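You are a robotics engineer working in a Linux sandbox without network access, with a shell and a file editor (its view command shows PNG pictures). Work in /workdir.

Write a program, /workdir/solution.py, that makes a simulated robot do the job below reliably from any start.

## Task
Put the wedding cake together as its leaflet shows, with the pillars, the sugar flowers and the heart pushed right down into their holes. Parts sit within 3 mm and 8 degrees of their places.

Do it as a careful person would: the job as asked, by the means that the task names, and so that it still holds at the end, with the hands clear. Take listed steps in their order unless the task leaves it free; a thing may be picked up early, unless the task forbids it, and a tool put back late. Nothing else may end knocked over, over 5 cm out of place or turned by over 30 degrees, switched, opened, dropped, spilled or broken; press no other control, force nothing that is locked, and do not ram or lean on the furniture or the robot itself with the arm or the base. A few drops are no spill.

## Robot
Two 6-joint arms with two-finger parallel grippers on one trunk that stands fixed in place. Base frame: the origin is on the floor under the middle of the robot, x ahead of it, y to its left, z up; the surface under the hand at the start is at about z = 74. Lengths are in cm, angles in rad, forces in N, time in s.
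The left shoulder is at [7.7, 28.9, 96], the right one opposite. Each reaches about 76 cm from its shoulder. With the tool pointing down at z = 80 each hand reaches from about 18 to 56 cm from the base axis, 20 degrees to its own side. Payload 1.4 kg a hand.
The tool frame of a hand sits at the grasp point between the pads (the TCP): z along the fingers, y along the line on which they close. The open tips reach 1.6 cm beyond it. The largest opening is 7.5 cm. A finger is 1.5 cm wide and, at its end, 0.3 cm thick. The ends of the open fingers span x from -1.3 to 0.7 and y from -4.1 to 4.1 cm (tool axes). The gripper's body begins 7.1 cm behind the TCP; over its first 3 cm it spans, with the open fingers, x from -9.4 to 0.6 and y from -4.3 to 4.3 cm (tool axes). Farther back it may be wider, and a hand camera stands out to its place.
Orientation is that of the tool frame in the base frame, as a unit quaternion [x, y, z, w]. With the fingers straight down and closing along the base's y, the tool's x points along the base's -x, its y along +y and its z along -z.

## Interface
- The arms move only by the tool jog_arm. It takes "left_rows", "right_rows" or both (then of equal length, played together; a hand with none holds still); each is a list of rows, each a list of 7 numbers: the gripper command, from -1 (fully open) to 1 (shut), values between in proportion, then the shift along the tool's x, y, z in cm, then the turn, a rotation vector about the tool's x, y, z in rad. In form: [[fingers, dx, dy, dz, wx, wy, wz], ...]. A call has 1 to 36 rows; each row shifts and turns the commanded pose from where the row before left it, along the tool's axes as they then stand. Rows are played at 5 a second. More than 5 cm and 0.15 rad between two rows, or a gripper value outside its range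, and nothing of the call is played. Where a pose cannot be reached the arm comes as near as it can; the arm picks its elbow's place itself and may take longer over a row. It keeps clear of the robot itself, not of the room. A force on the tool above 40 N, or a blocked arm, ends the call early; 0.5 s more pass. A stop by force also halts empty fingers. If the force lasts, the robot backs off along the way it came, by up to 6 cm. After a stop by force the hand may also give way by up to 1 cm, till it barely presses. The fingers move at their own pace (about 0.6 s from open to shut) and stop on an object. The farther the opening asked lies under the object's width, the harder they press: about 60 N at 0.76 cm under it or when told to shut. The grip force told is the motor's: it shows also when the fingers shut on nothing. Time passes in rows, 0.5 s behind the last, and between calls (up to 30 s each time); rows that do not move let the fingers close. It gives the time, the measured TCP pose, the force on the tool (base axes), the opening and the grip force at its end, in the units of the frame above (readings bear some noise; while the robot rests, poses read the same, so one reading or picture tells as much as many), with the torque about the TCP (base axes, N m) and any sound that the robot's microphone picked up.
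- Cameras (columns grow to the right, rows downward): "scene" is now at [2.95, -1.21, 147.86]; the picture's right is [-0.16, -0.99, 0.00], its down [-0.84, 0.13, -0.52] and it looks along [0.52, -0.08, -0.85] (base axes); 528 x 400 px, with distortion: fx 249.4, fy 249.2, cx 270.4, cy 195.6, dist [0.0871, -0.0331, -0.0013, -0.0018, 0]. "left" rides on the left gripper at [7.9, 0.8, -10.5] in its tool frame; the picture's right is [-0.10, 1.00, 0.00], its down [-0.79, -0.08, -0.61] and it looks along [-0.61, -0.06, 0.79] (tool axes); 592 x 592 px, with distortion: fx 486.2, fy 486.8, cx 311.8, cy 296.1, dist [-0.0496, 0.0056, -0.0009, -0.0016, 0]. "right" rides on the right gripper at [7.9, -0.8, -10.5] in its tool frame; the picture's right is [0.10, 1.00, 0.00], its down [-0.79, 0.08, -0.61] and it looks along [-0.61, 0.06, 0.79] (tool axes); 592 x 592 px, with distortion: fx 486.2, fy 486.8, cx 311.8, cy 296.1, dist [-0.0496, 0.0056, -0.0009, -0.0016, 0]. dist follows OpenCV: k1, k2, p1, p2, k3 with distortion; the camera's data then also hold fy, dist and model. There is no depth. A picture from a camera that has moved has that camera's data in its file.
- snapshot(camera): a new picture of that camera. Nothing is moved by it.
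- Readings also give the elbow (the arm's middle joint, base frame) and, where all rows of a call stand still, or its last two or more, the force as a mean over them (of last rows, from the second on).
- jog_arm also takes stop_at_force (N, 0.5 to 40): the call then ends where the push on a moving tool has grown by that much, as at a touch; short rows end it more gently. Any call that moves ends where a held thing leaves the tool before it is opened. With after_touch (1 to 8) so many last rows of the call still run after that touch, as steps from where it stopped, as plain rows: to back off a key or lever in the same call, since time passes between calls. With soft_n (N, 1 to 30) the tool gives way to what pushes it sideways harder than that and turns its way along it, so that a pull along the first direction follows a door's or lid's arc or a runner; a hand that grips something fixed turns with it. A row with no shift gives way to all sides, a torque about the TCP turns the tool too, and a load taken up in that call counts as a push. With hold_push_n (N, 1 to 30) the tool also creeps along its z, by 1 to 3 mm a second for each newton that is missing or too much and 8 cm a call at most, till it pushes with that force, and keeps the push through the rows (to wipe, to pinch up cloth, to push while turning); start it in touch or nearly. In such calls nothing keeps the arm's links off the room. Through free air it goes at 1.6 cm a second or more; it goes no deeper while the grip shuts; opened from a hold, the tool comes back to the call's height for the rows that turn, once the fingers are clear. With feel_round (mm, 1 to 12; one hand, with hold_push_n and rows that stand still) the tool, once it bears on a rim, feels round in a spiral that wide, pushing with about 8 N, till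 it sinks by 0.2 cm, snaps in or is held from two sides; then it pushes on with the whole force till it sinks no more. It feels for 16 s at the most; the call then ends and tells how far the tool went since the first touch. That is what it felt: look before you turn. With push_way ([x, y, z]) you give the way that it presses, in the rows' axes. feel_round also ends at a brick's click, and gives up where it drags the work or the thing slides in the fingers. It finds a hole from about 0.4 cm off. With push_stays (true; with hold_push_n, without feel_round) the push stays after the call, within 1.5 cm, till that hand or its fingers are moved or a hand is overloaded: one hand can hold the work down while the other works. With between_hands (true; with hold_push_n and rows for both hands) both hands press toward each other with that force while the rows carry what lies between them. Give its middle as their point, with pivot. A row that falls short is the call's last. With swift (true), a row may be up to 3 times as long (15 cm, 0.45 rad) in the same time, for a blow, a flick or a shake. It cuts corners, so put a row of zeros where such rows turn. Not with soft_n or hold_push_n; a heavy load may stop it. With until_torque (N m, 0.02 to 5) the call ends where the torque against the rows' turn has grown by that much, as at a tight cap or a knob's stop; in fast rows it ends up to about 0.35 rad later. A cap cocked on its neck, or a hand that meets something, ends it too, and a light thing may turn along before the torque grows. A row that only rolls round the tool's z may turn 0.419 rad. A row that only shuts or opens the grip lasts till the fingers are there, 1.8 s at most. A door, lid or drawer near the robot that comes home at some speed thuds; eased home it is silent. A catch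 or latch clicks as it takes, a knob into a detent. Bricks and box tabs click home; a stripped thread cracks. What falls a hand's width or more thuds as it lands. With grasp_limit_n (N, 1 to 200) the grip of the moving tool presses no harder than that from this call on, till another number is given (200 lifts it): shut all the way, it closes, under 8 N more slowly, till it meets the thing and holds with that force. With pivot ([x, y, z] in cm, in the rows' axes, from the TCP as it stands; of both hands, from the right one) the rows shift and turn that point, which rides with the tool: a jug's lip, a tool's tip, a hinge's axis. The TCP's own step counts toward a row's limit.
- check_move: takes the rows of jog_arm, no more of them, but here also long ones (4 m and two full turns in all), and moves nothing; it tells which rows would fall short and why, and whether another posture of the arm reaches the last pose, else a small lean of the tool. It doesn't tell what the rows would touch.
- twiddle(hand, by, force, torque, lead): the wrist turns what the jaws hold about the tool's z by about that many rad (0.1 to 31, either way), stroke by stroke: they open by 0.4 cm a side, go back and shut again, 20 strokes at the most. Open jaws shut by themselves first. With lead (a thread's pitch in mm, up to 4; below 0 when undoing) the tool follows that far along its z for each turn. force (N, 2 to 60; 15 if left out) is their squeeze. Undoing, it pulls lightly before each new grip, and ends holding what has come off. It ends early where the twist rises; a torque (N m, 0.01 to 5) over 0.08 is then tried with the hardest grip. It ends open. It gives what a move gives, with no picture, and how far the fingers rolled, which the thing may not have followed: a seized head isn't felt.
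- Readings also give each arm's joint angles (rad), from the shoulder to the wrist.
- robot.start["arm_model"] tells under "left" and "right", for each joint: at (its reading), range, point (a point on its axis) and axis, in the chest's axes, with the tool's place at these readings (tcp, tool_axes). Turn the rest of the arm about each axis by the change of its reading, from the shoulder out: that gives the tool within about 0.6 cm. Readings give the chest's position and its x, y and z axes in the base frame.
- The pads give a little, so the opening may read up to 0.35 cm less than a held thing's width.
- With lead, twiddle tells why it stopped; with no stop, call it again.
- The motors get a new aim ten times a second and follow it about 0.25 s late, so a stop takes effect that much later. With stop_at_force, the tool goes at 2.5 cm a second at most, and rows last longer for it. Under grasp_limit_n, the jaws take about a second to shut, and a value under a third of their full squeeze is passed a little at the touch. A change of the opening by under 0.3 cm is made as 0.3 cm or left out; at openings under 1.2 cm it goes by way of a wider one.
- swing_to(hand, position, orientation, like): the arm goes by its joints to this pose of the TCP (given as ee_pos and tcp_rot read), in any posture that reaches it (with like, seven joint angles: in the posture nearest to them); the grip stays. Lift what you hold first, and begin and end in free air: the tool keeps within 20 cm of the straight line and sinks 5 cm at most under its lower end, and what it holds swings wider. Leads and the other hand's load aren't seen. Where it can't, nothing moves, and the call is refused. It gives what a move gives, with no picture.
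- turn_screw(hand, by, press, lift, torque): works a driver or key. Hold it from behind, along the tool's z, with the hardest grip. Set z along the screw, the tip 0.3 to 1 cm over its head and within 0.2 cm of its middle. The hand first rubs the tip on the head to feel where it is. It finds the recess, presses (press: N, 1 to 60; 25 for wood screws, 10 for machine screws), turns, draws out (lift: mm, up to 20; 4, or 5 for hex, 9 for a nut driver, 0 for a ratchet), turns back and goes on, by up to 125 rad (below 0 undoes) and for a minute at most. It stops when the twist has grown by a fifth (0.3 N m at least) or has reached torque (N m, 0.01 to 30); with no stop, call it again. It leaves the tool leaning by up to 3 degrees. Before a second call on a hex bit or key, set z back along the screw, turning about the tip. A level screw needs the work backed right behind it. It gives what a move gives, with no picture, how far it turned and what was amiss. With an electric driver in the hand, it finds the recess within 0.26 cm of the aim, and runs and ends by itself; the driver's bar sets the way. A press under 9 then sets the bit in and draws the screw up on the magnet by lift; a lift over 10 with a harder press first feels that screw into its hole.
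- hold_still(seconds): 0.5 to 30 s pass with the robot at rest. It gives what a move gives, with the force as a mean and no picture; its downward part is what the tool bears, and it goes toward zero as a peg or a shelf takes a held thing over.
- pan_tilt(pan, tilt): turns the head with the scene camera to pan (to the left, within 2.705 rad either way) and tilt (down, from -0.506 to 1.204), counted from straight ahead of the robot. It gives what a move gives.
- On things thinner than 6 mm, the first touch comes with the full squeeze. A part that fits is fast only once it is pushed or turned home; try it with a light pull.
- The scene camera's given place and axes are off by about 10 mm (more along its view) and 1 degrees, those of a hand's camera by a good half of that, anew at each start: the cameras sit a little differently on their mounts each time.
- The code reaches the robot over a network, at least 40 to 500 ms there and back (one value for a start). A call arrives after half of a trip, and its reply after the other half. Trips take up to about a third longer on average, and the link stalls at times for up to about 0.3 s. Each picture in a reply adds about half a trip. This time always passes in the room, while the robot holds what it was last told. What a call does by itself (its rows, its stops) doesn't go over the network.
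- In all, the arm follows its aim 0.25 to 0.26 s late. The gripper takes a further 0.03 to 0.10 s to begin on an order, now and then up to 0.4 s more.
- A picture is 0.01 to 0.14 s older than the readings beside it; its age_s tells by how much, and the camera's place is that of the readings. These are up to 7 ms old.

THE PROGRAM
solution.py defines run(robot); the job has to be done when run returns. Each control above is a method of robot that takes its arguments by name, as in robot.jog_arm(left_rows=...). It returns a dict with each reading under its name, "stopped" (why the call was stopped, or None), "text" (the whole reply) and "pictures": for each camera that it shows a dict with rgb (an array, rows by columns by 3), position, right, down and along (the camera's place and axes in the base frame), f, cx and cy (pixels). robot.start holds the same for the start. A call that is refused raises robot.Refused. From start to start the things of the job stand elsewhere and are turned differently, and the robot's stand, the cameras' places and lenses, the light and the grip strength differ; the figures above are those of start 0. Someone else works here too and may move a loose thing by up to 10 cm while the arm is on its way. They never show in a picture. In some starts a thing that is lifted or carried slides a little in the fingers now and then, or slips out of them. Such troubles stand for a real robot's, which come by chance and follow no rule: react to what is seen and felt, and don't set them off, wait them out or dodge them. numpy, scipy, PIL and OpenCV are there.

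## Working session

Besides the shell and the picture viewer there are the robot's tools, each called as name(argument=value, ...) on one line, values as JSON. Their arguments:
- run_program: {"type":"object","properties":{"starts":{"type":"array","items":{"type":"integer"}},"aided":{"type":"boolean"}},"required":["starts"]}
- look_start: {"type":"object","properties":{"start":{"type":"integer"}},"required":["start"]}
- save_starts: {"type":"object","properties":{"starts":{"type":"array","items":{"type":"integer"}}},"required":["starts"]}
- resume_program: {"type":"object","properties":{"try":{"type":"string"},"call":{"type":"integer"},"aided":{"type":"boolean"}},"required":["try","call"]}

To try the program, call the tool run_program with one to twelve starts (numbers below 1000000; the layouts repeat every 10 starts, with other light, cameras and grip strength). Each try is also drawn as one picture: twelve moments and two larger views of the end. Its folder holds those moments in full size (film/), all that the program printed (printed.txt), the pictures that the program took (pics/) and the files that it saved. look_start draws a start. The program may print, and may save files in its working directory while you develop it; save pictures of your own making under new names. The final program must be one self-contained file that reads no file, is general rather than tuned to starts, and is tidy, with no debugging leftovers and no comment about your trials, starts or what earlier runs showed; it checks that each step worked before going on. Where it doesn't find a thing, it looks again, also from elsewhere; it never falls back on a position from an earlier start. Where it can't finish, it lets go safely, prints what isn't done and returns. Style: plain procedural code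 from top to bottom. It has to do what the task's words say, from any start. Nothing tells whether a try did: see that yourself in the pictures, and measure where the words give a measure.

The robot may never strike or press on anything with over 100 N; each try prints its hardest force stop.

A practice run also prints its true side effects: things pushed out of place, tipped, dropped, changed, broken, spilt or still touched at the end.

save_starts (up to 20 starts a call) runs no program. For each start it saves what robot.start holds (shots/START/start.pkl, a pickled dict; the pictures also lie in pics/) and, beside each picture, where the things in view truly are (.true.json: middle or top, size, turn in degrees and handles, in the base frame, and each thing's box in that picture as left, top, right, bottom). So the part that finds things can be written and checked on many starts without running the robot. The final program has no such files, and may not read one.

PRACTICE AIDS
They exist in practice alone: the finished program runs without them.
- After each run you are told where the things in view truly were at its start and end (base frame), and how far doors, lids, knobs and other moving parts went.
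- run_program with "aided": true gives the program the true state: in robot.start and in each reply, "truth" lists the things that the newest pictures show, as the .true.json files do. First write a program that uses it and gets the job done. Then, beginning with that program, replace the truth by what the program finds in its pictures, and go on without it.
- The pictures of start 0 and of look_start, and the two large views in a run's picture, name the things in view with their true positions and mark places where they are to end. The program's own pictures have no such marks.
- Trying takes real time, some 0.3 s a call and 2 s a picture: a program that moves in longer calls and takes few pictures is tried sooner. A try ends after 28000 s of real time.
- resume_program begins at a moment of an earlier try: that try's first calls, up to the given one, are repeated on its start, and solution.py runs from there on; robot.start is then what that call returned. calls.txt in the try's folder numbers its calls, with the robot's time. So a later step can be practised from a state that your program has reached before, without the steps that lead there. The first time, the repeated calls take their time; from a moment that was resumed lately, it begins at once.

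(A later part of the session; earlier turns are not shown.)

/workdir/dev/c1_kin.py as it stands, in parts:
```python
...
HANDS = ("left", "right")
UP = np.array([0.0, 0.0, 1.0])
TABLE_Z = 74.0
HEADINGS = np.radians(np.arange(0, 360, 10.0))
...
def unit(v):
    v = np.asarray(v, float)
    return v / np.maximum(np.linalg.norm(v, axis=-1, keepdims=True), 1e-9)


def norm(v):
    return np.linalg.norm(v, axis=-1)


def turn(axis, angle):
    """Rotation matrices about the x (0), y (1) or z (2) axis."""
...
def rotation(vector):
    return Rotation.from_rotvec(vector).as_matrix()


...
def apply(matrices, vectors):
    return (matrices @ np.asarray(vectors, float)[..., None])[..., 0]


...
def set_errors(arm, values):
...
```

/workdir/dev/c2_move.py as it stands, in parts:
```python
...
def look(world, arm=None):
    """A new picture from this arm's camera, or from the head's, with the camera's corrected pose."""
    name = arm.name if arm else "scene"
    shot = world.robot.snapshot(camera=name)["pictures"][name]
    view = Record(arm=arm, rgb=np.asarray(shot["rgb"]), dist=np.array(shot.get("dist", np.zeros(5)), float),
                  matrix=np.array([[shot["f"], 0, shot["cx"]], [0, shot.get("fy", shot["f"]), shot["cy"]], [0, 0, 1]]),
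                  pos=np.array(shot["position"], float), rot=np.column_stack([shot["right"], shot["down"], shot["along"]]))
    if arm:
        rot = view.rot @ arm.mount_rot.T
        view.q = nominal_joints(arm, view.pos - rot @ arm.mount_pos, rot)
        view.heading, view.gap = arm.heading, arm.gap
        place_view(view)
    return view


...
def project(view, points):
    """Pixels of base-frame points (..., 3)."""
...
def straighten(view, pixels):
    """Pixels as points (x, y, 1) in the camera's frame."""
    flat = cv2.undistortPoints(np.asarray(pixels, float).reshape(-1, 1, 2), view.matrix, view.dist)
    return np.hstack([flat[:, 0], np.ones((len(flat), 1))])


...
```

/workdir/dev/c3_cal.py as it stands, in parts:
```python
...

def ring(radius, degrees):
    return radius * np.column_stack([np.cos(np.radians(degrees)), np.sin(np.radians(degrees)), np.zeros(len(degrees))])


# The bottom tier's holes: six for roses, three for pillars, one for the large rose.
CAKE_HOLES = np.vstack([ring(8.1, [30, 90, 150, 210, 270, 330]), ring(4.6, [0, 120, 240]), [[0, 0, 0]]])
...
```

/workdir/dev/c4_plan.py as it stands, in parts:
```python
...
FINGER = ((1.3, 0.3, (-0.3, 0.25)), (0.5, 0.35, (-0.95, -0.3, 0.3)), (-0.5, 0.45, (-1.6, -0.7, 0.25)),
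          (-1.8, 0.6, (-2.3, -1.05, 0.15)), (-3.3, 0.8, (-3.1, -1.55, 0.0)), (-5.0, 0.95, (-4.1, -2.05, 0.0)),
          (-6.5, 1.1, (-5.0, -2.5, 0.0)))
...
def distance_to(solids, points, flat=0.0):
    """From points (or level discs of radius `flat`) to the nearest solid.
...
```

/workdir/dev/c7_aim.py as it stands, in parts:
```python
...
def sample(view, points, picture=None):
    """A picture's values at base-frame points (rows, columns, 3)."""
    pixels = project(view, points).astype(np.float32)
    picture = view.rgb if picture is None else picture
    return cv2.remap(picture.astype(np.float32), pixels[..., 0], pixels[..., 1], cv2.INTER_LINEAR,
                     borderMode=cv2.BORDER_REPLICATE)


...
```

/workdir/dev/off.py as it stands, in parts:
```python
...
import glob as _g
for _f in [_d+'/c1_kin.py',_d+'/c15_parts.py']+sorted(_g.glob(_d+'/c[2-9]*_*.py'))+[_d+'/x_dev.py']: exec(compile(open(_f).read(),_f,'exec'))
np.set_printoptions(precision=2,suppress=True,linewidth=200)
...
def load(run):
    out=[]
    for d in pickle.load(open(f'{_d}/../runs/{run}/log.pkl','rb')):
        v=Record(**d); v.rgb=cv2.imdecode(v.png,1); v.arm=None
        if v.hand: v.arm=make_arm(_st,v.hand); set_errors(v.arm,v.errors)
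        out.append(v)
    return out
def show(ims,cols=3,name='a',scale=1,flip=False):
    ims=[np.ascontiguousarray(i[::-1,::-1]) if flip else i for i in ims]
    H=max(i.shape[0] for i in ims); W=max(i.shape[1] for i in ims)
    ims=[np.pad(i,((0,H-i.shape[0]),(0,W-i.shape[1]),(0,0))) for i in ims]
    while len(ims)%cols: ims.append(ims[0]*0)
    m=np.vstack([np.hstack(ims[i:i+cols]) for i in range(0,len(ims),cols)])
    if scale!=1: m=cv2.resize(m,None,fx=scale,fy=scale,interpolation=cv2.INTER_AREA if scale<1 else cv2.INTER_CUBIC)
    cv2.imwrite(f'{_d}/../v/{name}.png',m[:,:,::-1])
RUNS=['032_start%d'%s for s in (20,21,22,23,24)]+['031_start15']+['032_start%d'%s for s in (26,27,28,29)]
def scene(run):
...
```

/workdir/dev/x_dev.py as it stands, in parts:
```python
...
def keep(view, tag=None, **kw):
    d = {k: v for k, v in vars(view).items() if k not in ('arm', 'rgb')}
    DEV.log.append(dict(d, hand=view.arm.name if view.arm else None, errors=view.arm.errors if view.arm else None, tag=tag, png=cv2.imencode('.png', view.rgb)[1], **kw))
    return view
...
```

```bash
cd /workdir; cat > dev/c15_parts.py <<'E'


# ---------------------------------------------------------------- the parts

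GREEN, BLUE, WHITE, WOOD, LEAF, YELLOW, PINK, RED, DARK = 2 ** np.arange(9)
PINCH = np.array([-0.15, 0.0, 1.0])  # the point between the pads at which parts are held


def ring(radius, degrees):
    return radius * np.column_stack([np.cos(np.radians(degrees)), np.sin(np.radians(degrees)), np.zeros(len(degrees))])


def turned(*profile):
    """Points on a body of revolution, from its (height, radius) pairs."""
    return np.vstack([ring(radius, np.arange(0, 360, 22.5)) + height * UP for height, radius in profile])


def flower(name, count, colour, radius, height, grip):
    head = turned(*[(2.3 + (height - 2.3) * h, radius * r) for h, r in
                    ((0, 0.4), (0.18, 0.78), (0.42, 1), (0.68, 0.95), (0.88, 0.68), (1, 0.3))])
    return Record(name=name, count=count, shape=((0, 2.4, 0.25), (2.4, height, radius)), grip=grip, width=2 * radius,
                  depth=2.4, squeeze=40, leans=(0.15, 0.45, 0.8), middle=(2.3 + height) / 2,
                  spot=(colour | LEAF, radius, (75.2, 76.2, 77.4, 78.2)),
                  looks=((colour | LEAF, head), (WHITE, turned((0, 0.25), (2.0, 0.25))),
                         (LEAF, turned((2.15, 0.3), (2.45, 0.55 * radius)))))


# shape: cylinders (from, to, radius) above the foot, the last of which is gripped, at height `grip`.
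# depth: how far it goes into or over its place. leans: the hand's least, best and greatest lean on it.
# spot: the colour, radius and levels at which its `middle` is searched. looks: convex pieces and their colours.
LARGE_ROSE = flower("large rose", 1, RED, 1.9, 5.3, 3.9)
ROSE = flower("rose", 6, PINK, 1.35, 4.4, 3.55)
BUD = flower("rosebud", 3, YELLOW, 1.15, 4.1, 3.45)
HEART_EDGE = ((0, 1.7), (1.6, 3.5), (2.1, 4.5), (1.8, 5.3), (1.0, 5.6))
HEART = Record(name="heart", count=1, shape=((0, 2.6, 0.3), (2.6, 5.6, 2.1)), grip=4.6, width=4.1, depth=1.6,
               squeeze=30, leans=(0.15, 0.55, 0.85), middle=4.2, spot=(YELLOW, 1.2, (74.8, 79.8)),
               looks=((YELLOW, np.array([(x, side * y, z) for y, z in HEART_EDGE for x in (-0.55, 0.55) for side in (-1, 1)])),))
PILLAR = Record(name="pillar", count=3, shape=((0, 12.5, 0.8),), grip=9.0, width=1.6, depth=7.0, squeeze=40,
                leans=(0.1, 0.3, 0.9), middle=8.0, spot=(WHITE, 0.8, (74.8, 82.5)),
                looks=((WHITE, turned((3.0, 0.8), (12.5, 0.8))),))
COLLAR = Record(name="collar", count=3, shape=((0, 1.6, 1.35),), grip=1.3, width=2.7, depth=3.5, squeeze=25,
                leans=(0.3, 0.5, 0.8), middle=0.8, spot=(YELLOW, 1.45, (75.0,)),
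                looks=((YELLOW, turned((0, 1.35), (1.6, 1.35))), (~YELLOW, turned((0.9, 0.55)))))
MIDDLE_TIER = Record(name="middle tier", count=1, shape=((0, 1.0, 5.0), (1.0, 1.4, 6.9), (1.4, 6.7, 6.1), (6.7, 9.5, 0.6)),
                     grip=7.9, width=1.2, depth=1.0, squeeze=11, leans=(0.2, 0.55, 0.9), middle=4.0,
                     spot=(WHITE | PINK, 6.8, (78.0,)),
                     looks=((WHITE | PINK, turned((1.0, 6.9), (1.4, 6.9), (6.3, 6.1), (6.7, 5.7))),))
TOP_TIER = Record(name="top tier", count=1, shape=((0, 5.2, 2.6),), grip=3.9, width=5.0, depth=2.8, squeeze=4,
                  leans=(0.15, 0.5, 0.9), middle=2.6, spot=(WHITE | PINK, 3.0, (76.6,)),
                  looks=((WHITE | PINK, turned((0, 2.75), (4.9, 2.5), (5.2, 2.2))),))
FLOWERS = (LARGE_ROSE, ROSE, BUD)
KINDS = (MIDDLE_TIER, TOP_TIER, PILLAR, HEART, COLLAR, *FLOWERS)


def make_thing(kind, foot, axis=UP, yaw=0.0):
    return Record(kind=kind, foot=np.array(foot, float), axis=unit(axis), yaw=yaw, seat=None, quality=0.0)


def middle_of(thing):
    return thing.foot + thing.kind.middle * thing.axis


def tipped_to(axis):
    """The least rotation that takes the vertical to this axis."""
    hinge = np.array([-axis[1], axis[0], 0.0])
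    return rotation((unit(hinge) if norm(hinge) > 1e-6 else np.array([1.0, 0, 0])) * np.arctan2(norm(hinge), axis[2]))


def frame_of(thing):
    return tipped_to(thing.axis) @ turn(2, thing.yaw)
E
python3 - <<'E'
p='/workdir/dev/c3_cal.py'; s=open(p).read()
i=s.index("def ring("); j=s.index("# The bottom tier's holes")
s=s[:i].rstrip()+"\n\n"+s[j:]
open(p,'w').write(s)
E
cat > dev/c55_see.py <<'E'


# ---------------------------------------------------------------- seeing the parts

# Each colour as log(red / green) and log(blue / green), counted from the table's own.
PALETTE = np.array([(GREEN, 0, 0), (BLUE, 0, 0.2), (LEAF, -0.13, -0.45), (WHITE, 0.16, 0.05), (WHITE, 0.22, -0.06),
                    (WOOD, 0.34, -0.21), (YELLOW, 0.11, -0.3), (YELLOW, 0.25, -0.55), (YELLOW, 0.5, -0.9),
                    (PINK, 0.47, 0.12), (PINK, 0.68, 0.28), (RED, 1.2, 0.15)], np.float32)


def own_hand(view):
    """Where the hand hides the camera's picture."""
    mask = np.zeros(view.rgb.shape[:2], np.uint8)
    finger = np.array([(x, view.gap / 2 + y, z + 0.3) for z, r, xs in FINGER
                       for x in (xs[0] - r, xs[-1] + r) for y in (0, 2 * r)])
    palm = np.array([(x, y, z) for x in (-9.4, 0.6) for y in (-7, 0, 7) for z in (-9, -6.4)])
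    for points in (finger, finger * [1, -1, 1], palm):
        cv2.fillConvexPoly(mask, cv2.convexHull(np.int32(project(view, view.tool_pos + points @ view.tool_rot.T))), 1)
    return cv2.dilate(mask, np.ones((5, 5), np.uint8)) > 0


def table_colour(views, cake):
    points = np.vstack([ring(radius, np.arange(90, 225, 3.0)) for radius in (13.5, 15, 16.5)]) + [*cake[:2], TABLE_Z]
    values = np.vstack([sample(view, points[None], view.rgb * ~own_hand(view)[..., None])[0] for view in views])
    return np.median(np.log(values[values.min(1) > 20] + 4), axis=0)


def colours(view):
    """Each pixel's colour; 0 where the hand is in the way."""
    if view.colours is None:
        logs = np.log(cv2.GaussianBlur(view.rgb, (0, 0), 0.7) + np.float32(4)) - np.float32(view.arm.table_colour)
        red, green, blue = logs[..., :1], logs[..., 1:2], logs[..., 2:]
        unlike = (red - green - PALETTE[:, 1]) ** 2 + (blue - green - PALETTE[:, 2]) ** 2
        unlike[(red[..., 0] > 0.42) | (view.rgb[..., 0] > 248), :3] = 9
        view.colours = PALETTE[unlike.argmin(-1), 0].astype(np.uint16)
        view.colours[logs.max(-1) < -1.8] = DARK
        view.colours[own_hand(view)] = 0
    return view.colours


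def match(view, thing, reach=0.0):
    """Slide the thing's drawn outline over the picture: the shift across the line of sight, quality and share seen."""
    middle, frame = middle_of(thing), frame_of(thing)
    depth = (middle - view.pos) @ view.rot[:, 2]
    centre = project(view, middle)
    if depth < 6 or np.abs(centre - 296).max() > 300:
        return np.zeros(3), 0.0, 0.0
    scale = min(1.0, 4.0 * depth / view.matrix[0, 0] * (2 + 7 / thing.kind.spot[1]))
    per_cm = scale * view.matrix[0, 0] / depth
    pieces = [(colour, thing.foot + points @ frame.T) for colour, points in thing.kind.looks]
    pieces.sort(key=lambda piece: -norm(piece[1].mean(0) - view.pos))
    outlines = [scale * project(view, points) for _, points in pieces]
    rim, slack = int((0.3 + 0.12 * thing.kind.spot[1]) * per_cm) + 1, int(reach * per_cm)
    corner = np.vstack(outlines).min(0) - rim - 1
    size = np.int32(np.minimum(np.vstack(outlines).max(0) - corner + rim + 2, 500))
    drawn = np.zeros(size[::-1], np.uint8)
    for number, outline in enumerate(outlines, 1):
        cv2.fillConvexPoly(drawn, cv2.convexHull(np.int32(8 * (outline - corner))), number, shift=3)
    seen = cv2.warpAffine(colours(view), np.column_stack([scale * np.eye(2), slack - corner]),
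                          tuple(size + 2 * slack), flags=cv2.INTER_NEAREST)
    score, shown, whole = 0, 0, 1e-6
    for number, (colour, _) in enumerate(pieces, 1):
        inside = (drawn == number).astype(np.float32)
        around = cv2.dilate(inside, cv2.getStructuringElement(cv2.MORPH_ELLIPSE, (2 * rim + 1,) * 2))
        around *= drawn == 0 if (drawn[around > inside] == 0).any() else drawn != number
        if inside.any() and around.any():
            pattern = np.float32((inside / inside.sum() - around / around.sum()) * np.sqrt(inside.sum()))
            signs = np.float32(seen > 0) * np.where(seen & colour, np.float32(1), np.float32(-1))
            score += cv2.matchTemplate(signs, pattern, cv2.TM_CCORR) if slack else np.array([[(signs * pattern).sum()]])
            shown += (np.abs(pattern) * (seen[slack:slack + size[1], slack:slack + size[0]] > 0)).sum()
            whole += np.abs(pattern).sum()
    if shown < 0.3 * whole:
        return np.zeros(3), 0.0, 0.0
    steps = np.moveaxis(np.mgrid[-slack:slack + 1, -slack:slack + 1][::-1], 0, -1)
    score = score / shown - 0.06 * (norm(steps) / max(slack, 1)) ** 2
    best = np.unravel_index(score.argmax(), score.shape)
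    weight = np.maximum(score - score[best] + 0.04, 0) * (norm(steps - steps[best]) < 0.3 * per_cm)
    ray = unit(straighten(view, centre + (steps * weight[..., None]).sum((0, 1)) / weight.sum() / scale)[0] @ view.rot.T)
    return view.pos + ray * ((middle - view.pos) @ ray) - middle, float(score[best]), float(shown / whole)


def support_at(world, point):
    """The height of what lies under a point."""
    return max([TABLE_Z] + [solid[-1] for solids in world.fixtures.values() for solid in solids
                            if solid[-1] < point[2] and distance_to([solid], point * [1, 1, 0] + (solid[-1] - 0.1) * UP) < 0])


def resting_height(world, thing):
    """Where the thing's middle is if it rests on what is under it, or stands in its holder."""
    kind, support = thing.kind, support_at(world, middle_of(thing) + 0.5 * UP)
    if thing.axis[2] > 0.95:
        sunk = {PILLAR.name: 2.9, COLLAR.name: 0, TOP_TIER.name: 0, MIDDLE_TIER.name: 0}.get(kind.name, kind.depth)
        return support + kind.middle - sunk * (support > 76.5)
    points = np.vstack([points for _, points in kind.looks]) - kind.middle * UP
    return support - (points @ frame_of(thing)[2]).min()


def centre_on(world, thing, views, reach, trust):
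    """Shift the thing to where the views show it. `trust` is how much its resting height counts against a view."""
    shifts, qualities, shares = map(np.array, zip(*[match(view, thing, reach) for view in views]))
    weights = shares ** 2 * np.maximum(qualities, 0) ** 3
    thing.quality = (weights * qualities).sum() / (weights.sum() + 0.02)
    rise = resting_height(world, thing) - middle_of(thing)[2]
    rays = unit([middle_of(thing) - view.pos for view in views])
    across = np.eye(3) - rays[:, :, None] * rays[:, None, :]
    level = np.outer(UP, UP) * trust * (weights.max() + 1e-3) / (1 + (rise / 0.8) ** 4)
    move = np.zeros(3)
    for _ in range(3):
        fair = weights / (1 + (norm(apply(across, shifts - move)) / 0.5) ** 2)
        move = np.linalg.solve((fair[:, None, None] * across).sum(0) + level + 1e-3 * np.eye(3), fair @ shifts + level @ UP * rise)
    thing.foot = thing.foot + move
    return shares > 0


def posed(thing, axis, yaw):
    """The thing turned about its middle."""
    return make_thing(thing.kind, middle_of(thing) - thing.kind.middle * unit(axis), axis, yaw)


def agreement(thing, views, shifts):
    """How well the thing fits the views as it is, each view with its own small error."""
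    fits = np.array([match(view, make_thing(thing.kind, thing.foot + shift, thing.axis, thing.yaw))[1:]
                     for view, shift in zip(views, shifts)])
    weights = fits[:, 1] ** 2 * (np.maximum(fits[:, 0], 0) + 0.2)
    return weights @ fits[:, 0] / (weights.sum() + 0.15)


def poses_of(kind, height):
    """The ways (axis, yaw) in which a part can rest with its middle so high above what is under it."""
    around = ring(1, np.arange(0, 360, 20))
    if kind in FLOWERS:
        tilts = np.radians([69, 92, 120, 148] * bool(height < 3))
        return [(UP, 0), (-UP, 0)] + [(np.sin(tilt) * way + np.cos(tilt) * UP, 0) for tilt in tilts for way in around]
    if kind is HEART:
        return [(UP, yaw) for yaw in HEADINGS[:18:2]] if height > 1.8 else [(way, np.arctan2(way[1], way[0])) for way in around]
    if kind is PILLAR and height < 3:
        return [(way, 0) for way in ring(1, np.arange(0, 360, 10))]
    return [(UP, 0)]


def fit_thing(world, thing, views, reach):
    """The pose, near this one, in which the part best fits the views."""
    kind = thing.kind
    views = [view for view, shown in zip(views, centre_on(world, thing, views, reach, 0.05)) if shown]
    if not views or thing.quality < 0.15:
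        return thing
    views = sorted(views, key=lambda view: -np.prod(match(view, thing, 0.6)[1:]))[:4]
    poses = poses_of(kind, middle_of(thing)[2] - support_at(world, middle_of(thing) + 0.5 * UP))
    shifts = [match(view, thing, 0.6)[0] for view in views]
    if len(poses) > 1:
        thing = max((posed(thing, *pose) for pose in poses), key=lambda trial: agreement(trial, views, shifts))
        for step in (0.2, 0.1, 0.05) * bool(thing.axis[2] < 0.95 or kind is HEART):
            shifts = [match(view, thing, 0.5)[0] for view in views]
            ways = ring(step, np.arange(0, 360, 60)) @ tipped_to(thing.axis).T
            trials = [posed(thing, thing.axis, thing.yaw + way) for way in (-step, step)] if kind is HEART \
                else [posed(thing, thing.axis + way, 0) for way in ways]
            thing = max([thing] + trials, key=lambda trial: agreement(trial, views, shifts))
    centre_on(world, thing, views, 0.6, 2.0)
    return thing


def top_view(views, grid, z, colour):
    """The share of the views that show this colour at each grid point on the level z."""
    hits, count = 0, 0.6
    for view in views:
        points = grid + z * UP
        pixels = np.float32(project(view, points))
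        seen = cv2.remap(colours(view), pixels[..., 0], pixels[..., 1], cv2.INTER_NEAREST)
        weight = (seen > 0) * np.maximum(unit(view.pos - points)[..., 2], 0) ** 2
        hits, count = hits + weight * (seen & colour > 0), count + weight
    return np.float32(hits / count)


def grid_around(x, y, length, width):
    """Points 0.4 apart; rows run along x and columns along y."""
    xs, ys = np.meshgrid(np.arange(x - length, x + length, 0.4), np.arange(y - width, y + width, 0.4), indexing="ij")
    return np.stack([xs, ys, 0 * xs], -1)


def stands_out(picture, length, width, rounding, rim, yaw=0.0):
    """How much more of the picture lies in a rounded box than in a rim around it, at each grid point."""
    half = 0.4 * np.ceil((np.hypot(length, width) + rounding + rim) / 0.4)
    beside = distance_to([(0, 0, yaw, length, width, rounding, 999)], grid_around(0, 0, half + 0.2, half + 0.2) + [0.2, 0.2, 200])
    inside, around = beside < 0, (beside > 0.3) & (beside < rim)
    return cv2.filter2D(picture, -1, np.float32(inside / inside.sum() - around / around.sum()), borderType=cv2.BORDER_CONSTANT)


def find_box(picture, grid, length, width, yaws):
    """The x, y and yaw of the box with these half sides that stands out best in a top view."""
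    scores = np.array([stands_out(picture, length, width, 0, 2.5, yaw) for yaw in yaws])
    best, row, column = np.unravel_index(scores.argmax(), scores.shape)
    return (*grid[row, column, :2], yaws[best])


def find_fixtures(world, views):
    """The flower block, the pillar rack and the leaflet, which leans back from its foot."""
    grid = grid_around(world.cake[0], world.cake[1], 25, 62)
    for name, colour, length, width, top in (("block", BLUE, 8.5, 10.5, 77.2), ("rack", WOOD, 9.0, 3.0, 77.4)):
        picture = np.minimum(top_view(views, grid, TABLE_Z, colour), top_view(views, grid, top, colour))
        world.fixtures[name] = [(*find_box(picture, grid, length, width, np.arange(-1.56, 1.57, 0.06)), length, width, 0, top)]
    paper = top_view(views, grid, TABLE_Z, WHITE | DARK) - top_view(views, grid, TABLE_Z, GREEN)
    paper[norm(grid[..., :2] - world.cake[:2]) < 13] = -0.5
    x, y, yaw = find_box(paper[:-12], grid, 3.0, 18.0, np.arange(-0.36, 0.37, 0.04))
    world.fixtures["leaflet"] = [(x + (back + 7) * np.cos(yaw), y + (back + 7) * np.sin(yaw), yaw, 10, 18.5, 0, top)
                                 for back, top in ((0, 79), (1.3, 84), (2.6, 89), (3.9, 95), (5.4, 102))]
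    world.fixtures.pop("unknown", None)


def overlap(a, b):
    """Whether two things would take the same room."""
    reach = [thing.kind.spot[1] for thing in (a, b)]
    offset = middle_of(a) - middle_of(b)
    return norm(offset[:2]) < 0.75 * sum(reach) and abs(offset[2]) < 1.5 + sum(reach)


def find_parts(world, views, grid, kinds=KINDS):
    """Add the loose parts that the views show within the grid, as many of each kind as are missing."""
    found = []
    for kind in kinds:
        missing = kind.count - sum(thing.kind is kind for thing in world.things)
        colour, radius, levels = kind.spot
        if missing:
            scores = np.array([stands_out(top_view(views, grid, z, colour), 0, 0, radius, 1 + radius / 4) for z in levels])
            for _ in range(missing + 3 + 3 * (colour & YELLOW > 0)):
                level, row, column = np.unravel_index(scores.argmax(), scores.shape)
                if scores.max() < 0.12:
                    break
                scores[:, norm(grid - grid[row, column]) < 1.6 * radius + 0.3] = 0
                thing = make_thing(kind, grid[row, column] + (levels[level] - kind.middle) * UP)
                if not any(overlap(thing, other) for other in world.things):
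                    found.append(fit_thing(world, thing, views, 1.2))
    for thing in sorted(found, key=lambda thing: -thing.quality):
        if thing.quality > 0.3 and not any(overlap(thing, other) for other in world.things) \
                and sum(other.kind is thing.kind for other in world.things) < thing.kind.count:
            world.things.append(thing)
    return found
E
python3 - <<'E'
p='/workdir/dev/c2_move.py'; s=open(p).read()
s=s.replace("view = Record(arm=arm, rgb=np.asarray(shot[\"rgb\"]),","view = Record(arm=arm, rgb=np.asarray(shot[\"rgb\"]), colours=None,")
open(p,'w').write(s)
p='/workdir/dev/c7_aim.py'; s=open(p).read()
s=s.replace(""",
                     borderMode=cv2.BORDER_REPLICATE)""",")")
open(p,'w').write(s)
p='/workdir/dev/x_dev.py'; s=open(p).read()
s=s.replace("if k not in ('arm', 'rgb')","if k not in ('arm', 'rgb', 'colours')").replace("tag=tag, png","table=getattr(view.arm, 'table_colour', None), tag=tag, png")
open(p,'w').write(s)
p='/workdir/dev/off.py'; s=open(p).read()
s=s.replace("v.arm=None\n","v.arm=None; v.colours=None\n").replace("set_errors(v.arm,v.errors)\n","set_errors(v.arm,v.errors); v.arm.table_colour=getattr(v,'table',None)\n")
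s=s.replace("for _f in [_d+'/c1_kin.py',_d+'/c15_parts.py']+sorted(_g.glob(_d+'/c[2-9]*_*.py'))","for _f in [_d+'/c1_kin.py',_d+'/c15_parts.py']+sorted(_g.glob(_d+'/c[2-9]*_*.py'),key=lambda f:f.replace('_','!'))")
s+='''
def world_of(run):
    V,cake,T,H=scene(run)
    for h in HANDS:
        vs=[v for v in V if v.hand==h]; tc=table_colour(vs,cake)
        for v in vs: v.arm.table_colour=tc
    w=Record(cake=cake,things=[],fixtures=dict(cake=[(*cake[:2],0,0,0,9.9,82.2),(*cake[:2],0,0,0,12,75.2)]),random=np.random.default_rng(0))
    return w,V,T
COL={1:(40,90,50),2:(80,120,255),4:(255,255,255),8:(170,110,50),16:(0,255,0),32:(255,230,0),64:(255,100,200),128:(255,0,0),256:(30,30,30),0:(0,0,80)}
def paint(v):
    c=colours(v); im=np.zeros(c.shape+(3,),np.uint8)
    for k,x in COL.items(): im[c==k]=x
    return im
def overlay(v,things,im=None,col=(0,255,255)):
    im=v.rgb.copy() if im is None else im
    for t in things:
        if (middle_of(t)-v.pos)@v.rot[:,2]<6: continue
        for c,p in t.kind.looks: cv2.polylines(im,[cv2.convexHull(np.int32(8*project(v,t.foot+p@frame_of(t).T)))],True,{'collar':(255,0,0),'heart':(255,0,255),'rosebud':(0,0,255)}.get(t.kind.name,col),1,cv2.LINE_AA,3)
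    return im
'''
open(p,'w').write(s)
p='/workdir/mk'; s=open(p).read()
s=s.replace("$(ls dev/c[2-9]*_*.py | sort)","$(python3 -c \"import glob;print(*sorted(glob.glob('dev/c[2-9]*_*.py'),key=lambda f:f.replace('_','!')))\")")
open(p,'w').write(s)
E
dev/o <<'E'
w,V,T=world_of(RUNS[1]); t=time.time(); find_fixtures(w,V); print(time.time()-t,{k:np.round(v[0],2) for k,v in w.fixtures.items()})
t=time.time(); F=find_parts(w,V,grid_around(*w.cake[:2],25,62)); print(time.time()-t)
for t in F: print(t.kind.name,middle_of(t),t.axis,round(t.quality,2),'*' if any(t is x for x in w.things) else '')
I=[3,5,10,11,13]
show([overlay(V[i],w.things) for i in I]+[paint(V[i]) for i in I],5,flip=True,scale=.65)
E
```

```text
1.3291683197021484 {'cake': array([46.3 ,  4.53,  0.  ,  0.  ,  0.  ,  9.9 , 82.2 ]), 'block': array([ 39.7 , -23.07,   0.  ,   8.5 ,  10.5 ,   0.  ,  77.2 ]), 'rack': array([46.1 , 41.33,  0.  ,  9.  ,  3.  ,  0.  , 77.4 ]), 'leaflet': array([29.1 , 42.13, -0.  , 10.  , 18.5 ,  0.  , 79.  ])}
5.621079206466675
middle tier [48.7  28.12 78.  ] [0. 0. 1.] 0.94 *
middle tier [44.83 -3.02 78.75] [0. 0. 1.] 0.42 
middle tier [45.59 11.54 78.78] [0. 0. 1.] 0.35 
middle tier [ 57.64 -15.36  78.01] [0. 0. 1.] 0.27 
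top tier [42.57 52.99 76.62] [0. 0. 1.] 0.69 *
top tier [23.3 63.3 76.6] [0. 0. 1.] 0.13 
top tier [23.48 30.23 76.62] [0. 0. 1.] 0.22 
top tier [23.26 37.42 76.51] [0. 0. 1.] 0.37 
pillar [34.83 65.45 74.87] [0. 0. 1.] 0.01 
pillar [38.33 65.53 74.92] [0. 0. 1.] 0.01 
pillar [40.1  65.46 74.86] [0. 0. 1.] 0.0 
pillar [41.74 65.51 74.92] [0. 0. 1.] 0.01 
pillar [44.49 65.43 74.86] [0. 0. 1.] 0.01 
pillar [46.74 41.26 82.49] [0. 0. 1.] 0.77 *
heart [28.75 -5.07 78.06] [0. 0. 1.] 0.43 
heart [ 45.06 -25.8   79.78] [0. 0. 1.] 0.69 
heart [51.26 52.65 75.2 ] [-0.94  0.34  0.  ] 0.74 *
heart [27.97 19.53 74.93] [1. 0. 0.] 0.54 
heart [29.27 29.66 74.57] [1. 0. 0.] 0.53 
heart [ 28.53 -15.39  77.46] [0. 0. 1.] 0.46 
heart [ 25.87 -29.6   77.77] [0. 0. 1.] 0.48 
collar [51.52 52.69 74.8 ] [0. 0. 1.] 0.68 
collar [28.94 29.59 74.78] [0. 0. 1.] 0.82 *
collar [27.69 19.5  74.77] [0. 0. 1.] 0.83 *
collar [28.25 -4.87 74.91] [0. 0. 1.] 0.51 
collar [ 28.26 -15.34  75.26] [0. 0. 1.] 0.5 
collar [ 25.66 -29.52  75.84] [0. 0. 1.] 0.44 
collar [ 47.42 -25.31  75.46] [0. 0. 1.] 0.33 *
collar [36.99 39.88 74.87] [0. 0. 1.] 0.1 
collar [ 35.17 -38.34  75.  ] [0. 0. 1.] 0.01 
large rose [ 51.69 -36.49  75.63] [0. 0. 1.] 0.57 
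large rose [ 50.54 -36.18  77.74] [0. 0. 1.] 0.62 *
large rose [ 52.74 -29.12  75.41] [0. 0. 1.] 0.13 
large rose [ 34.67 -38.27  75.79] [-0.81 -0.3  -0.5 ] 0.18 
rose [ 31.62 -42.39  77.36] [0. 0. 1.] 0.75 *
rose [29.28  6.4  77.34] [0. 0. 1.] 0.75 *
rose [ 32.76 -11.09  77.01] [0. 0. 1.] 0.79 *
rose [ 51.64 -36.5   77.32] [0. 0. 1.] 0.38 
rose [ 53.57 -29.27  75.67] [0. 0. 1.] 0.41 
rose [ 35.15 -38.25  74.54] [0. 0. 1.] 0.51 *
rose [ 50.01 -25.6   75.14] [-0.26  0.46 -0.85] 0.58 *
rose [ 53.28 -29.3   75.39] [ 0.8  -0.27 -0.54] 0.57 *
rose [ 48.97 -25.8   77.33] [0. 0. 1.] 0.41 
rosebud [ 28.43 -15.37  77.21] [0. 0. 1.] 0.76 *
rosebud [ 25.83 -29.57  77.2 ] [0. 0. 1.] 0.81 *
rosebud [28.51 -4.99 77.2 ] [0. 0. 1.] 0.8 *
rosebud [ 35.09 -38.19  76.56] [0. 0. 1.] 0.56 
rosebud [ 52.51 -35.84  76.31] [ 0.54 -0.54 -0.65] 0.37 
rosebud [ 45.96 -25.42  77.95] [0. 0. 1.] 0.47 
rosebud [51.47 52.44 74.42] [-0.61 -0.48  0.63] 0.51 
rosebud [28.18 19.25 75.9 ] [0. 0. 1.] 0.48 
rosebud [ 52.96 -28.98  75.07] [ 0.71 -0.18 -0.69] 0.63 
```

View /workdir/v/a.png

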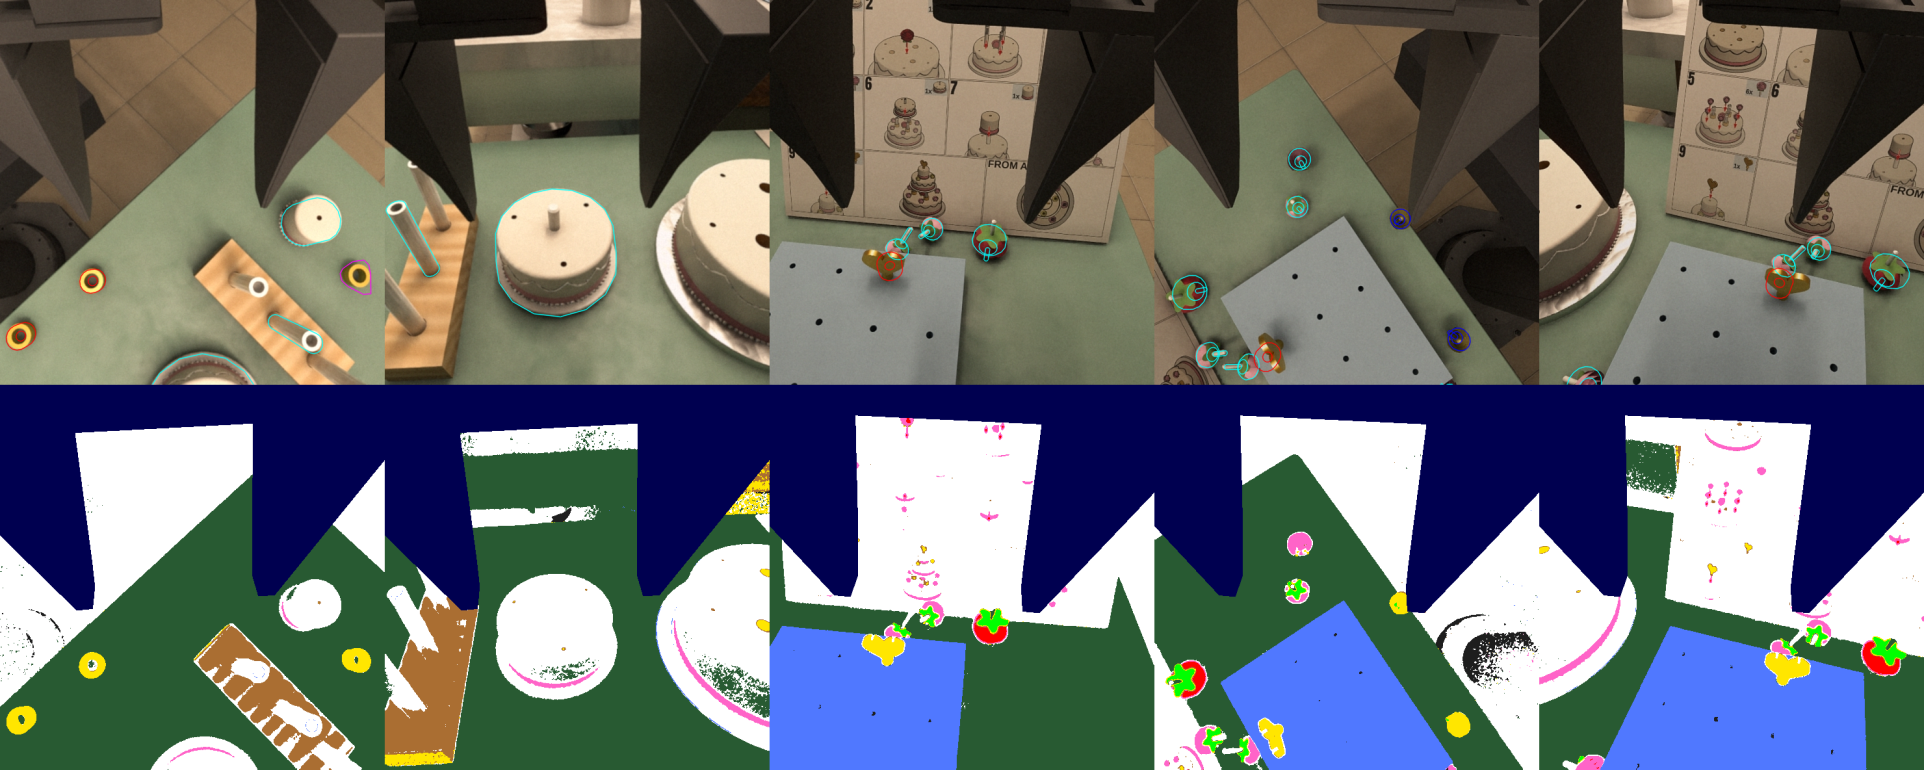

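```bash
cd /workdir; python3 - <<'E'
p='dev/c55_see.py'; s=open(p).read()
s=s.replace("""(WHITE, 0.16, 0.05), (WHITE, 0.22, -0.06),
                    (WOOD, 0.34, -0.21), (YELLOW, 0.11, -0.3),""","""(WHITE, 0.13, 0.04), (WHITE, 0.21, -0.01),
                    (WOOD, 0.28, -0.15), (WOOD, 0.38, -0.28), (YELLOW, 0.11, -0.3),""").replace(""" (YELLOW, 0.5, -0.9),
                    (PINK""","""
                    (YELLOW, 0.5, -0.9), (PINK""")
s=s.replace("signs = np.float32(seen > 0) * np.where(seen & colour, np.float32(1), np.float32(-1))","signs = np.float32(np.select([seen & colour > 0, (seen == 0) | (seen == LEAF)], [1, 0], -1))")
i=s.index("def poses_of"); j=s.index("def top_view")
s=s[:i]+'''def poses_of(kind):
    """The ways (axis, yaw) in which a part can rest, in groups of about the same height, and a doubt for each."""
    around = ring(1, np.arange(0, 360, 20))
    if kind in FLOWERS:
        tilted = [(np.sin(tilt) * way + np.cos(tilt) * UP, 0) for tilt in np.radians([69, 92, 120, 148]) for way in around]
        return [([(UP, 0)], 0.0), ([(-UP, 0)] + tilted, 0.0)]
    if kind is HEART:
        return [([(UP, yaw) for yaw in HEADINGS[:18:2]], 0.0), ([(way, np.arctan2(way[1], way[0])) for way in around], 0.2)]
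    if kind is PILLAR:
        return [([(UP, 0)], 0.0), ([(way, 0) for way in around], 0.1)]
    return [([(UP, 0)], 0.0)]


def fit_thing(world, rough, views, reach):
    """The pose, near this one, in which the part best fits the views."""
    kind, best = rough.kind, rough
    views = [view for view, shown in zip(views, centre_on(world, rough, views, reach, 0.05)) if shown]
    if rough.quality < 0.12:
        return rough
    views = sorted(views, key=lambda view: -np.prod(match(view, rough, 0.6)[1:]))[:5]
    ray, rough.quality = middle_of(rough) - views[0].pos, 0.0
    for poses, doubt in poses_of(kind):
        thing = posed(rough, *poses[0])
        rise = resting_height(world, thing) - middle_of(thing)[2]
        if abs(rise) > 3:
            continue
        thing.foot += ray * rise / ray[2]
        centre_on(world, thing, views, 0.7, 2.0)
        for step in (0, 0.2, 0.1, 0.05) * (len(poses) > 1):
            if step and kind is HEART and thing.axis[2] > 0.9:
                poses = [(UP, thing.yaw + way) for way in (0, -step, step)]
            elif step:
                ways = ring(step, np.arange(0, 360, 60 if kind in FLOWERS else 90)) @ tipped_to(thing.axis).T
                poses = [(thing.axis + way * [1, 1, kind in FLOWERS], thing.yaw) for way in (0 * UP, *ways)]
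            shifts = [match(view, thing, 0.5)[0] for view in views]
            thing = max((posed(thing, *pose) for pose in poses), key=lambda trial: agreement(trial, views, shifts))
        centre_on(world, thing, views, 0.6, 2.0)
        thing.quality -= doubt
        best = max(best, thing, key=lambda thing: thing.quality)
    return best


'''+s[j:]
s=s.replace("""    paper = top_view(views, grid, TABLE_Z, WHITE | DARK) - top_view(views, grid, TABLE_Z, GREEN)
    paper[norm(grid[..., :2] - world.cake[:2]) < 13] = -0.5
    x, y, yaw = find_box(paper[:-12], grid, 3.0, 18.0, np.arange(-0.36, 0.37, 0.04))
""","""    paper = top_view(views, grid, TABLE_Z, WHITE | WOOD) - top_view(views, grid, TABLE_Z, GREEN | BLUE)
    paper[norm(grid[..., :2] - world.cake[:2]) < 13] = -0.5
    x, y, yaw = find_box(paper[50:-8], grid[50:], 3.0, 18.0, np.arange(-0.36, 0.37, 0.04))
""")
i=s.index("def find_parts")
s=s[:i]+'''def find_parts(world, views, grid, kinds=KINDS):
    """Add the loose parts that the views show within the grid, as many of each kind as are missing."""
    fixtures = [solid for solids in world.fixtures.values() for solid in solids]
    on_table = cv2.blur(top_view(views, grid, TABLE_Z, GREEN | BLUE), (25, 25)) > 0.12
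    found = []
    for kind in kinds:
        missing = kind.count - sum(thing.kind is kind for thing in world.things)
        colour, radius, levels = kind.spot
        if not missing:
            continue
        scores = np.array([stands_out(top_view(views, grid, z, colour), 0, 0, radius, 1 + radius / 4)
                           * on_table * (distance_to(fixtures, grid + z * UP) > 0) for z in levels])
        guesses = []
        if kind is PILLAR:
            x, y, yaw = world.fixtures["rack"][0][:3]
            guesses = [np.array([x + slot * np.cos(yaw), y + slot * np.sin(yaw), levels[-1]]) for slot in (-6, 0, 6)]
        while len(guesses) < missing + 3 + 4 * (colour & YELLOW > 0) and scores.max() > 0.12:
            level, row, column = np.unravel_index(scores.argmax(), scores.shape)
            scores[:, norm(grid - grid[row, column]) < 1.6 * radius + 0.3] = 0
            guesses.append(grid[row, column] + levels[level] * UP)
        for middle in guesses:
            thing = make_thing(kind, middle - kind.middle * UP)
            if not any(overlap(thing, other) for other in world.things):
                found.append(fit_thing(world, thing, views, 1.2))
    for thing in sorted(found, key=lambda thing: -thing.quality):
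        if thing.quality > 0.3 and not any(overlap(thing, other) for other in world.things) \\
                and sum(other.kind is thing.kind for other in world.things) < thing.kind.count:
            world.things.append(thing)
    return found
'''
open(p,'w').write(s)
p='dev/c15_parts.py'; s=open(p).read()
s=s.replace("looks=((colour | LEAF, head),","looks=((colour, head),")
open(p,'w').write(s)
E
cat > dev/old/ev.py <<'E'
NAMES={'middle tier':'middle cake tier','top tier':'top cake tier','pillar':'cake pillar','collar':'pillar collar','rose':'sugar rose'}
def ev(w,T):
    out=[]
    for k in KINDS:
        ts=[t for t in w.things if t.kind is k]; s=''
        for t in ts:
            if k.name in NAMES:
                c=t.foot+t.axis*k.shape[-1][1]/2; u=min((u for u in T if u['name']==NAMES[k.name]),key=lambda u:norm(u['p']-c)); e=norm(u['p']-c); dt=np.degrees(np.arccos(t.axis[2].clip(-1,1)))-u.get('tilt',0)
                s+=' %.1f'%e+('/%d°'%dt if abs(dt)>8 else '')+('(q%.2f)'%t.quality if t.quality<.55 else '')
            else: s+=' z%.1f'%middle_of(t)[2]+('/%d°'%np.degrees(np.arccos(t.axis[2].clip(-1,1))) if t.axis[2]<.99 else '')+('(q%.2f)'%t.quality if t.quality<.55 else '')
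        out.append(k.name[:4]+s+' MISSING'*(len(ts)<k.count))
    return ' |'.join(out)
E
dev/o <<'E'
exec(open('dev/old/ev.py').read()); crops=[]; L=[]
for run in RUNS:
    w,V,T=world_of(run); find_fixtures(w,V); t=time.time(); F=find_parts(w,V,grid_around(*w.cake[:2],25,62))
    print(run[-2:],'%.0fs'%(time.time()-t),[np.round(np.array(w.fixtures[k][0][:3])-[*w.cake[:2],0],2).tolist() for k in ('block','leaflet')],'\n   ',ev(w,T))
    for t in w.things:
        if t.kind is HEART and len(crops)<8:
            v=max(V,key=lambda v:np.prod(match(v,t,.5)[1:])*(1.2+unit(middle_of(t)-v.pos)[2])); t2=make_thing(HEART,t.foot+match(v,t,.5)[0],t.axis,t.yaw); x,y=np.int32(project(v,middle_of(t2))); crops.append(cv2.resize(np.pad(overlay(v,[t2]),((60,60),(60,60),(0,0)))[y:y+120,x:x+120],None,fx=2,fy=2))
show(crops,8,flip=True)
E
```

```text
20 10s [[-9.0, -29.6, 0.0], [15.6, -40.8, -0.0]] 
    midd 0.4 |top  0.4 |pill 0.4 0.3 0.4 |hear z79.8 |coll 0.5 0.2 0.5 |larg z75.9/75° |rose 0.7 2.2/-18° 1.3/-90° 0.7 0.0(q0.55) 0.8(q0.45) |rose z77.2 z77.2 z77.2
21 10s [[-6.6, -27.6, 0.0], [18.0, -30.4, -0.0]] 
    midd 0.4 |top  0.4 |pill 0.3 0.3 0.4 |hear z79.8 |coll 0.3 0.4 0.5 |larg z75.7/142°(q0.47) |rose 0.5/-10° 2.3/52° 0.2 0.2/9° 0.6(q0.49) 0.2(q0.49) |rose z77.2 z77.2 z77.2
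22 10s [[-6.6, -27.6, 0.0], [18.4, -30.8, -0.0]] 
    midd 0.2 |top  0.4 |pill 0.2 0.3 0.5 |hear z79.8 |coll 0.1 0.2 0.2 |larg z77.8 |rose 0.3 0.4 0.2 0.2 0.2 0.5/-21°(q0.44) |rose z77.2 z76.5/49° z77.2
23 10s [[-7.4, -26.0, 0.0], [18.4, -32.0, -0.0]] 
    midd 0.4 |top  0.2 |pill 0.2 0.3 0.2 |hear z79.8 |coll 0.2 0.3 0.4 |larg z75.8/69° |rose 0.4 1.5/49° 0.5 1.9/49° 0.3 0.5 |rose z78.0 z77.2 z77.2
24 8s [[-8.6, -28.8, 0.0], [16.0, -33.6, -0.0]] 
    midd 0.3 |top  0.3 |pill 0.3 0.3 0.5 |hear z79.8 |coll 0.2 0.4 0.3 |larg z75.9/73° |rose 0.8 0.6 0.5 0.4 0.4 0.7/-36°(q0.41) |rose z77.2 z75.1/82° z77.2
15 6s [[-6.6, -27.6, 0.0], [18.0, -31.6, -0.0]] 
    midd 0.5 |top  0.3 |pill 0.1 0.2 0.3 |hear z78.2 |coll 0.1 0.4 0.4 |larg z76.5/49° |rose 0.3/-25° 1.9/50° 0.1 0.0 1.8/50° 0.9 |rose z77.2 z77.2 z77.2
26 8s [[-10.6, -29.2, 0.0], [13.99, -41.48, -0.04]] 
    midd 0.3 |top  0.3 |pill 0.1 0.2 0.3 |hear z79.8 |coll 0.1 0.2 0.1 |larg z76.1/58° |rose 0.6 0.2 0.8/-10° 0.6 0.1 0.4 |rose z77.2 z77.2 z77.2
27 9s [[-6.6, -28.0, 0.0], [18.4, -31.6, -0.0]] 
    midd 0.3 |top  0.4 |pill 0.4 0.8(q0.54) 0.5(q0.33) |hear z79.8 |coll 0.3 0.1 0.3 |larg z77.8 |rose 0.4 0.4 2.5/49° 1.9/49° 2.1/52° 0.1 |rose z77.2 z77.2 z77.2
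28 10s [[-6.6, -28.0, 0.0], [18.4, -30.8, -0.0]] 
    midd 0.5 |top  0.4 |pill 0.4 1.1 0.6(q0.55) |hear z79.7 |coll 0.3 0.3 0.2 |larg z75.8/101° |rose 0.3 0.3 0.5 2.2/54° 0.4 0.2 |rose z76.1/50° z77.2 z77.2
29 11s [[-7.0, -27.6, 0.0], [18.0, -31.2, -0.0]] 
    midd 0.3 |top  0.5 |pill 0.6 0.4 1.4(q0.47) |hear z79.8 |coll 0.4 0.1 0.1 |larg z77.8 |rose 0.1 0.4 0.1 0.2 2.0/-33° 0.5(q0.47) |rose z77.2 z77.2 z75.8/57°
```

View /workdir/v/a.png

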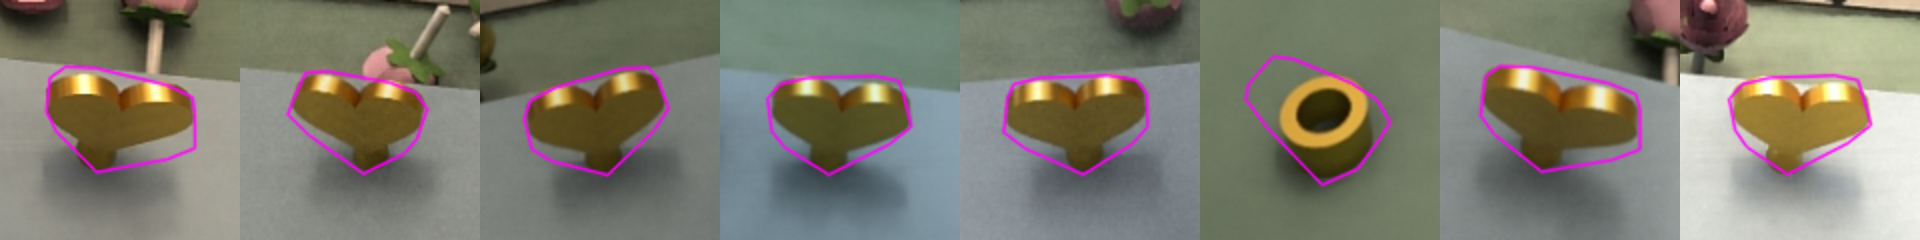

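```bash
cd /workdir; python3 - <<'E'
p='dev/c15_parts.py'; s=open(p).read()
s=s.replace("HEART_EDGE = ((0, 1.7), (1.6, 3.5), (2.1, 4.5), (1.8, 5.3), (1.0, 5.6))","HEART_EDGE = ((0.3, 2.4), (1.75, 3.85), (2.05, 4.55), (1.75, 5.3), (1.0, 5.55))")
s=s.replace("for x in (-0.55, 0.55) for side in (-1, 1)])),))","for x in (-0.35, 0.35) for side in (-1, 1)])),\n                      (YELLOW, turned((1.6, 0.55), (2.5, 0.55)))))")
open(p,'w').write(s)
p='dev/c55_see.py'; s=open(p).read()
s=s.replace("""    thing.quality = (weights * qualities).sum() / (weights.sum() + 0.02)
    rise =""","""    rise =""")
s=s.replace("""    thing.foot = thing.foot + move
""","""    thing.foot = thing.foot + move
    doubts = np.minimum(norm(apply(across, shifts - move)) ** 2, 1) * 0.3
    weights = shares ** 2 * np.maximum(qualities, 0.25)
    thing.quality = weights @ (qualities - doubts) / (weights.sum() + 0.1)
""")
s=s.replace("""([(-UP, 0)] + tilted, 0.0)]""","""([(-UP, 0)] + tilted, 0.05)]""")
s=s.replace("""for way in (0 * UP, *ways)]
""","""for way in (0 * UP, *ways)
                         if thing.axis[2] + way[2] < 0.45]
""")
s=s.replace("if abs(rise) > 3:","if abs(rise) > 2.6:")
open(p,'w').write(s)
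E
dev/o <<'E'
exec(open('dev/old/ev.py').read()); L=[]
for run in RUNS:
    w,V,T=world_of(run); find_fixtures(w,V); t=time.time(); F=find_parts(w,V,grid_around(*w.cake[:2],25,62))
    print(run[-2:],ev(w,T))
    if run[-2:] in ('20','22','26','24'):
        for v in [V[9]]:
            im=overlay(v,w.things)
            for x,y,yaw,l,wd,r,top in w.fixtures['leaflet']+w.fixtures['block']:
                P=np.array([[-l,-wd,top],[-l,wd,top],[-l,wd,74],[-l,-wd,74]]); P=np.vstack([np.linspace(P[i],P[(i+1)%4],12) for i in range(4)])@turn(2,yaw).T+[x,y,0]
                cv2.polylines(im,[np.int32(project(v,P))],True,(255,255,0),1)
            L.append(im)
show(L,4,flip=True,scale=.75)
E
```

```text
20 midd 0.4 |top  0.4 |pill 0.4 0.3 0.4 |hear z79.8 |coll 0.5 0.5 0.2 |larg z75.9/75° |rose 0.7 1.2/-69°(q0.54) 1.1/-76°(q0.49) 0.7(q0.49) 0.0(q0.42) 0.8(q0.39) |rose z77.2 z77.2 z77.2
21 midd 0.4 |top  0.4 |pill 0.3 0.3 0.4 |hear z79.8 |coll 0.3 0.4 0.5 |larg z75.7/142°(q0.41) |rose 0.4 0.5 0.2 0.2/9°(q0.49) 0.2(q0.43) 0.6(q0.42) |rose z77.2 z77.2 z77.2
22 midd 0.2 |top  0.4 |pill 0.2 0.3 0.5 |hear z79.8 |coll 0.1 0.2 0.2 |larg z77.8 |rose 0.3 0.4 0.2 0.2 0.2 1.5/-180°(q0.38) |rose z77.2 z77.2 z77.2
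23 midd 0.4 |top  0.2 |pill 0.2 0.3 0.2 |hear z79.8 |coll 0.3 0.2 0.4 |larg z75.8/69° |rose 0.5 0.4 0.3 0.3 0.1 0.5(q0.54) |rose z78.0 z77.2 z77.2
24 midd 0.3 |top  0.3 |pill 0.3 0.3 0.5(q0.50) |hear z79.8 |coll 0.3 0.4 0.2 |larg z75.9/73° |rose 0.8 0.5 0.4 0.6 0.4(q0.52) 0.7/-36°(q0.35) |rose z77.2 z77.2 z75.1/82°
15 midd 0.5 |top  0.3 |pill 0.1 0.2 0.3 |hear z78.2(q0.35) |coll 0.1 0.4 0.4 |larg z77.8 |rose 0.1 0.0 0.4/-16° 0.2 0.2 0.9(q0.54) |rose z77.2 z77.2 z77.2
26 midd 0.3 |top  0.3 |pill 0.1 0.2 0.3 |hear z79.8 |coll 0.1 0.2 0.1 |larg z75.9/75° |rose 0.2 0.6 0.1 0.8/-10° 0.5 0.4 |rose z77.2 z77.2 z77.2
27 midd 0.3 |top  0.4 |pill 0.4 0.8(q0.46) 0.5(q0.31) |hear z79.8 |coll 0.3 0.1 0.3 |larg z77.8 |rose 0.4 0.4 0.2 0.6 0.5 0.1 |rose z77.2 z77.2 z77.2
28 midd 0.5 |top  0.4 |pill 0.4 1.1 0.6(q0.51) |hear z79.7 |coll 0.3 0.3 0.2 |larg z75.8/101° |rose 0.3 0.3 0.5 0.2 0.4 0.2 |rose z77.2 z77.2 z77.2
29 midd 0.3 |top  0.5 |pill 0.4 0.4 1.4(q0.45) |hear z79.8 |coll 0.4 0.1 0.1 |larg z77.8 |rose 0.1 0.4 0.2 0.1 0.9/-87°(q0.51) 0.5(q0.40) |rose z77.2 z77.2 z75.4/69°
```

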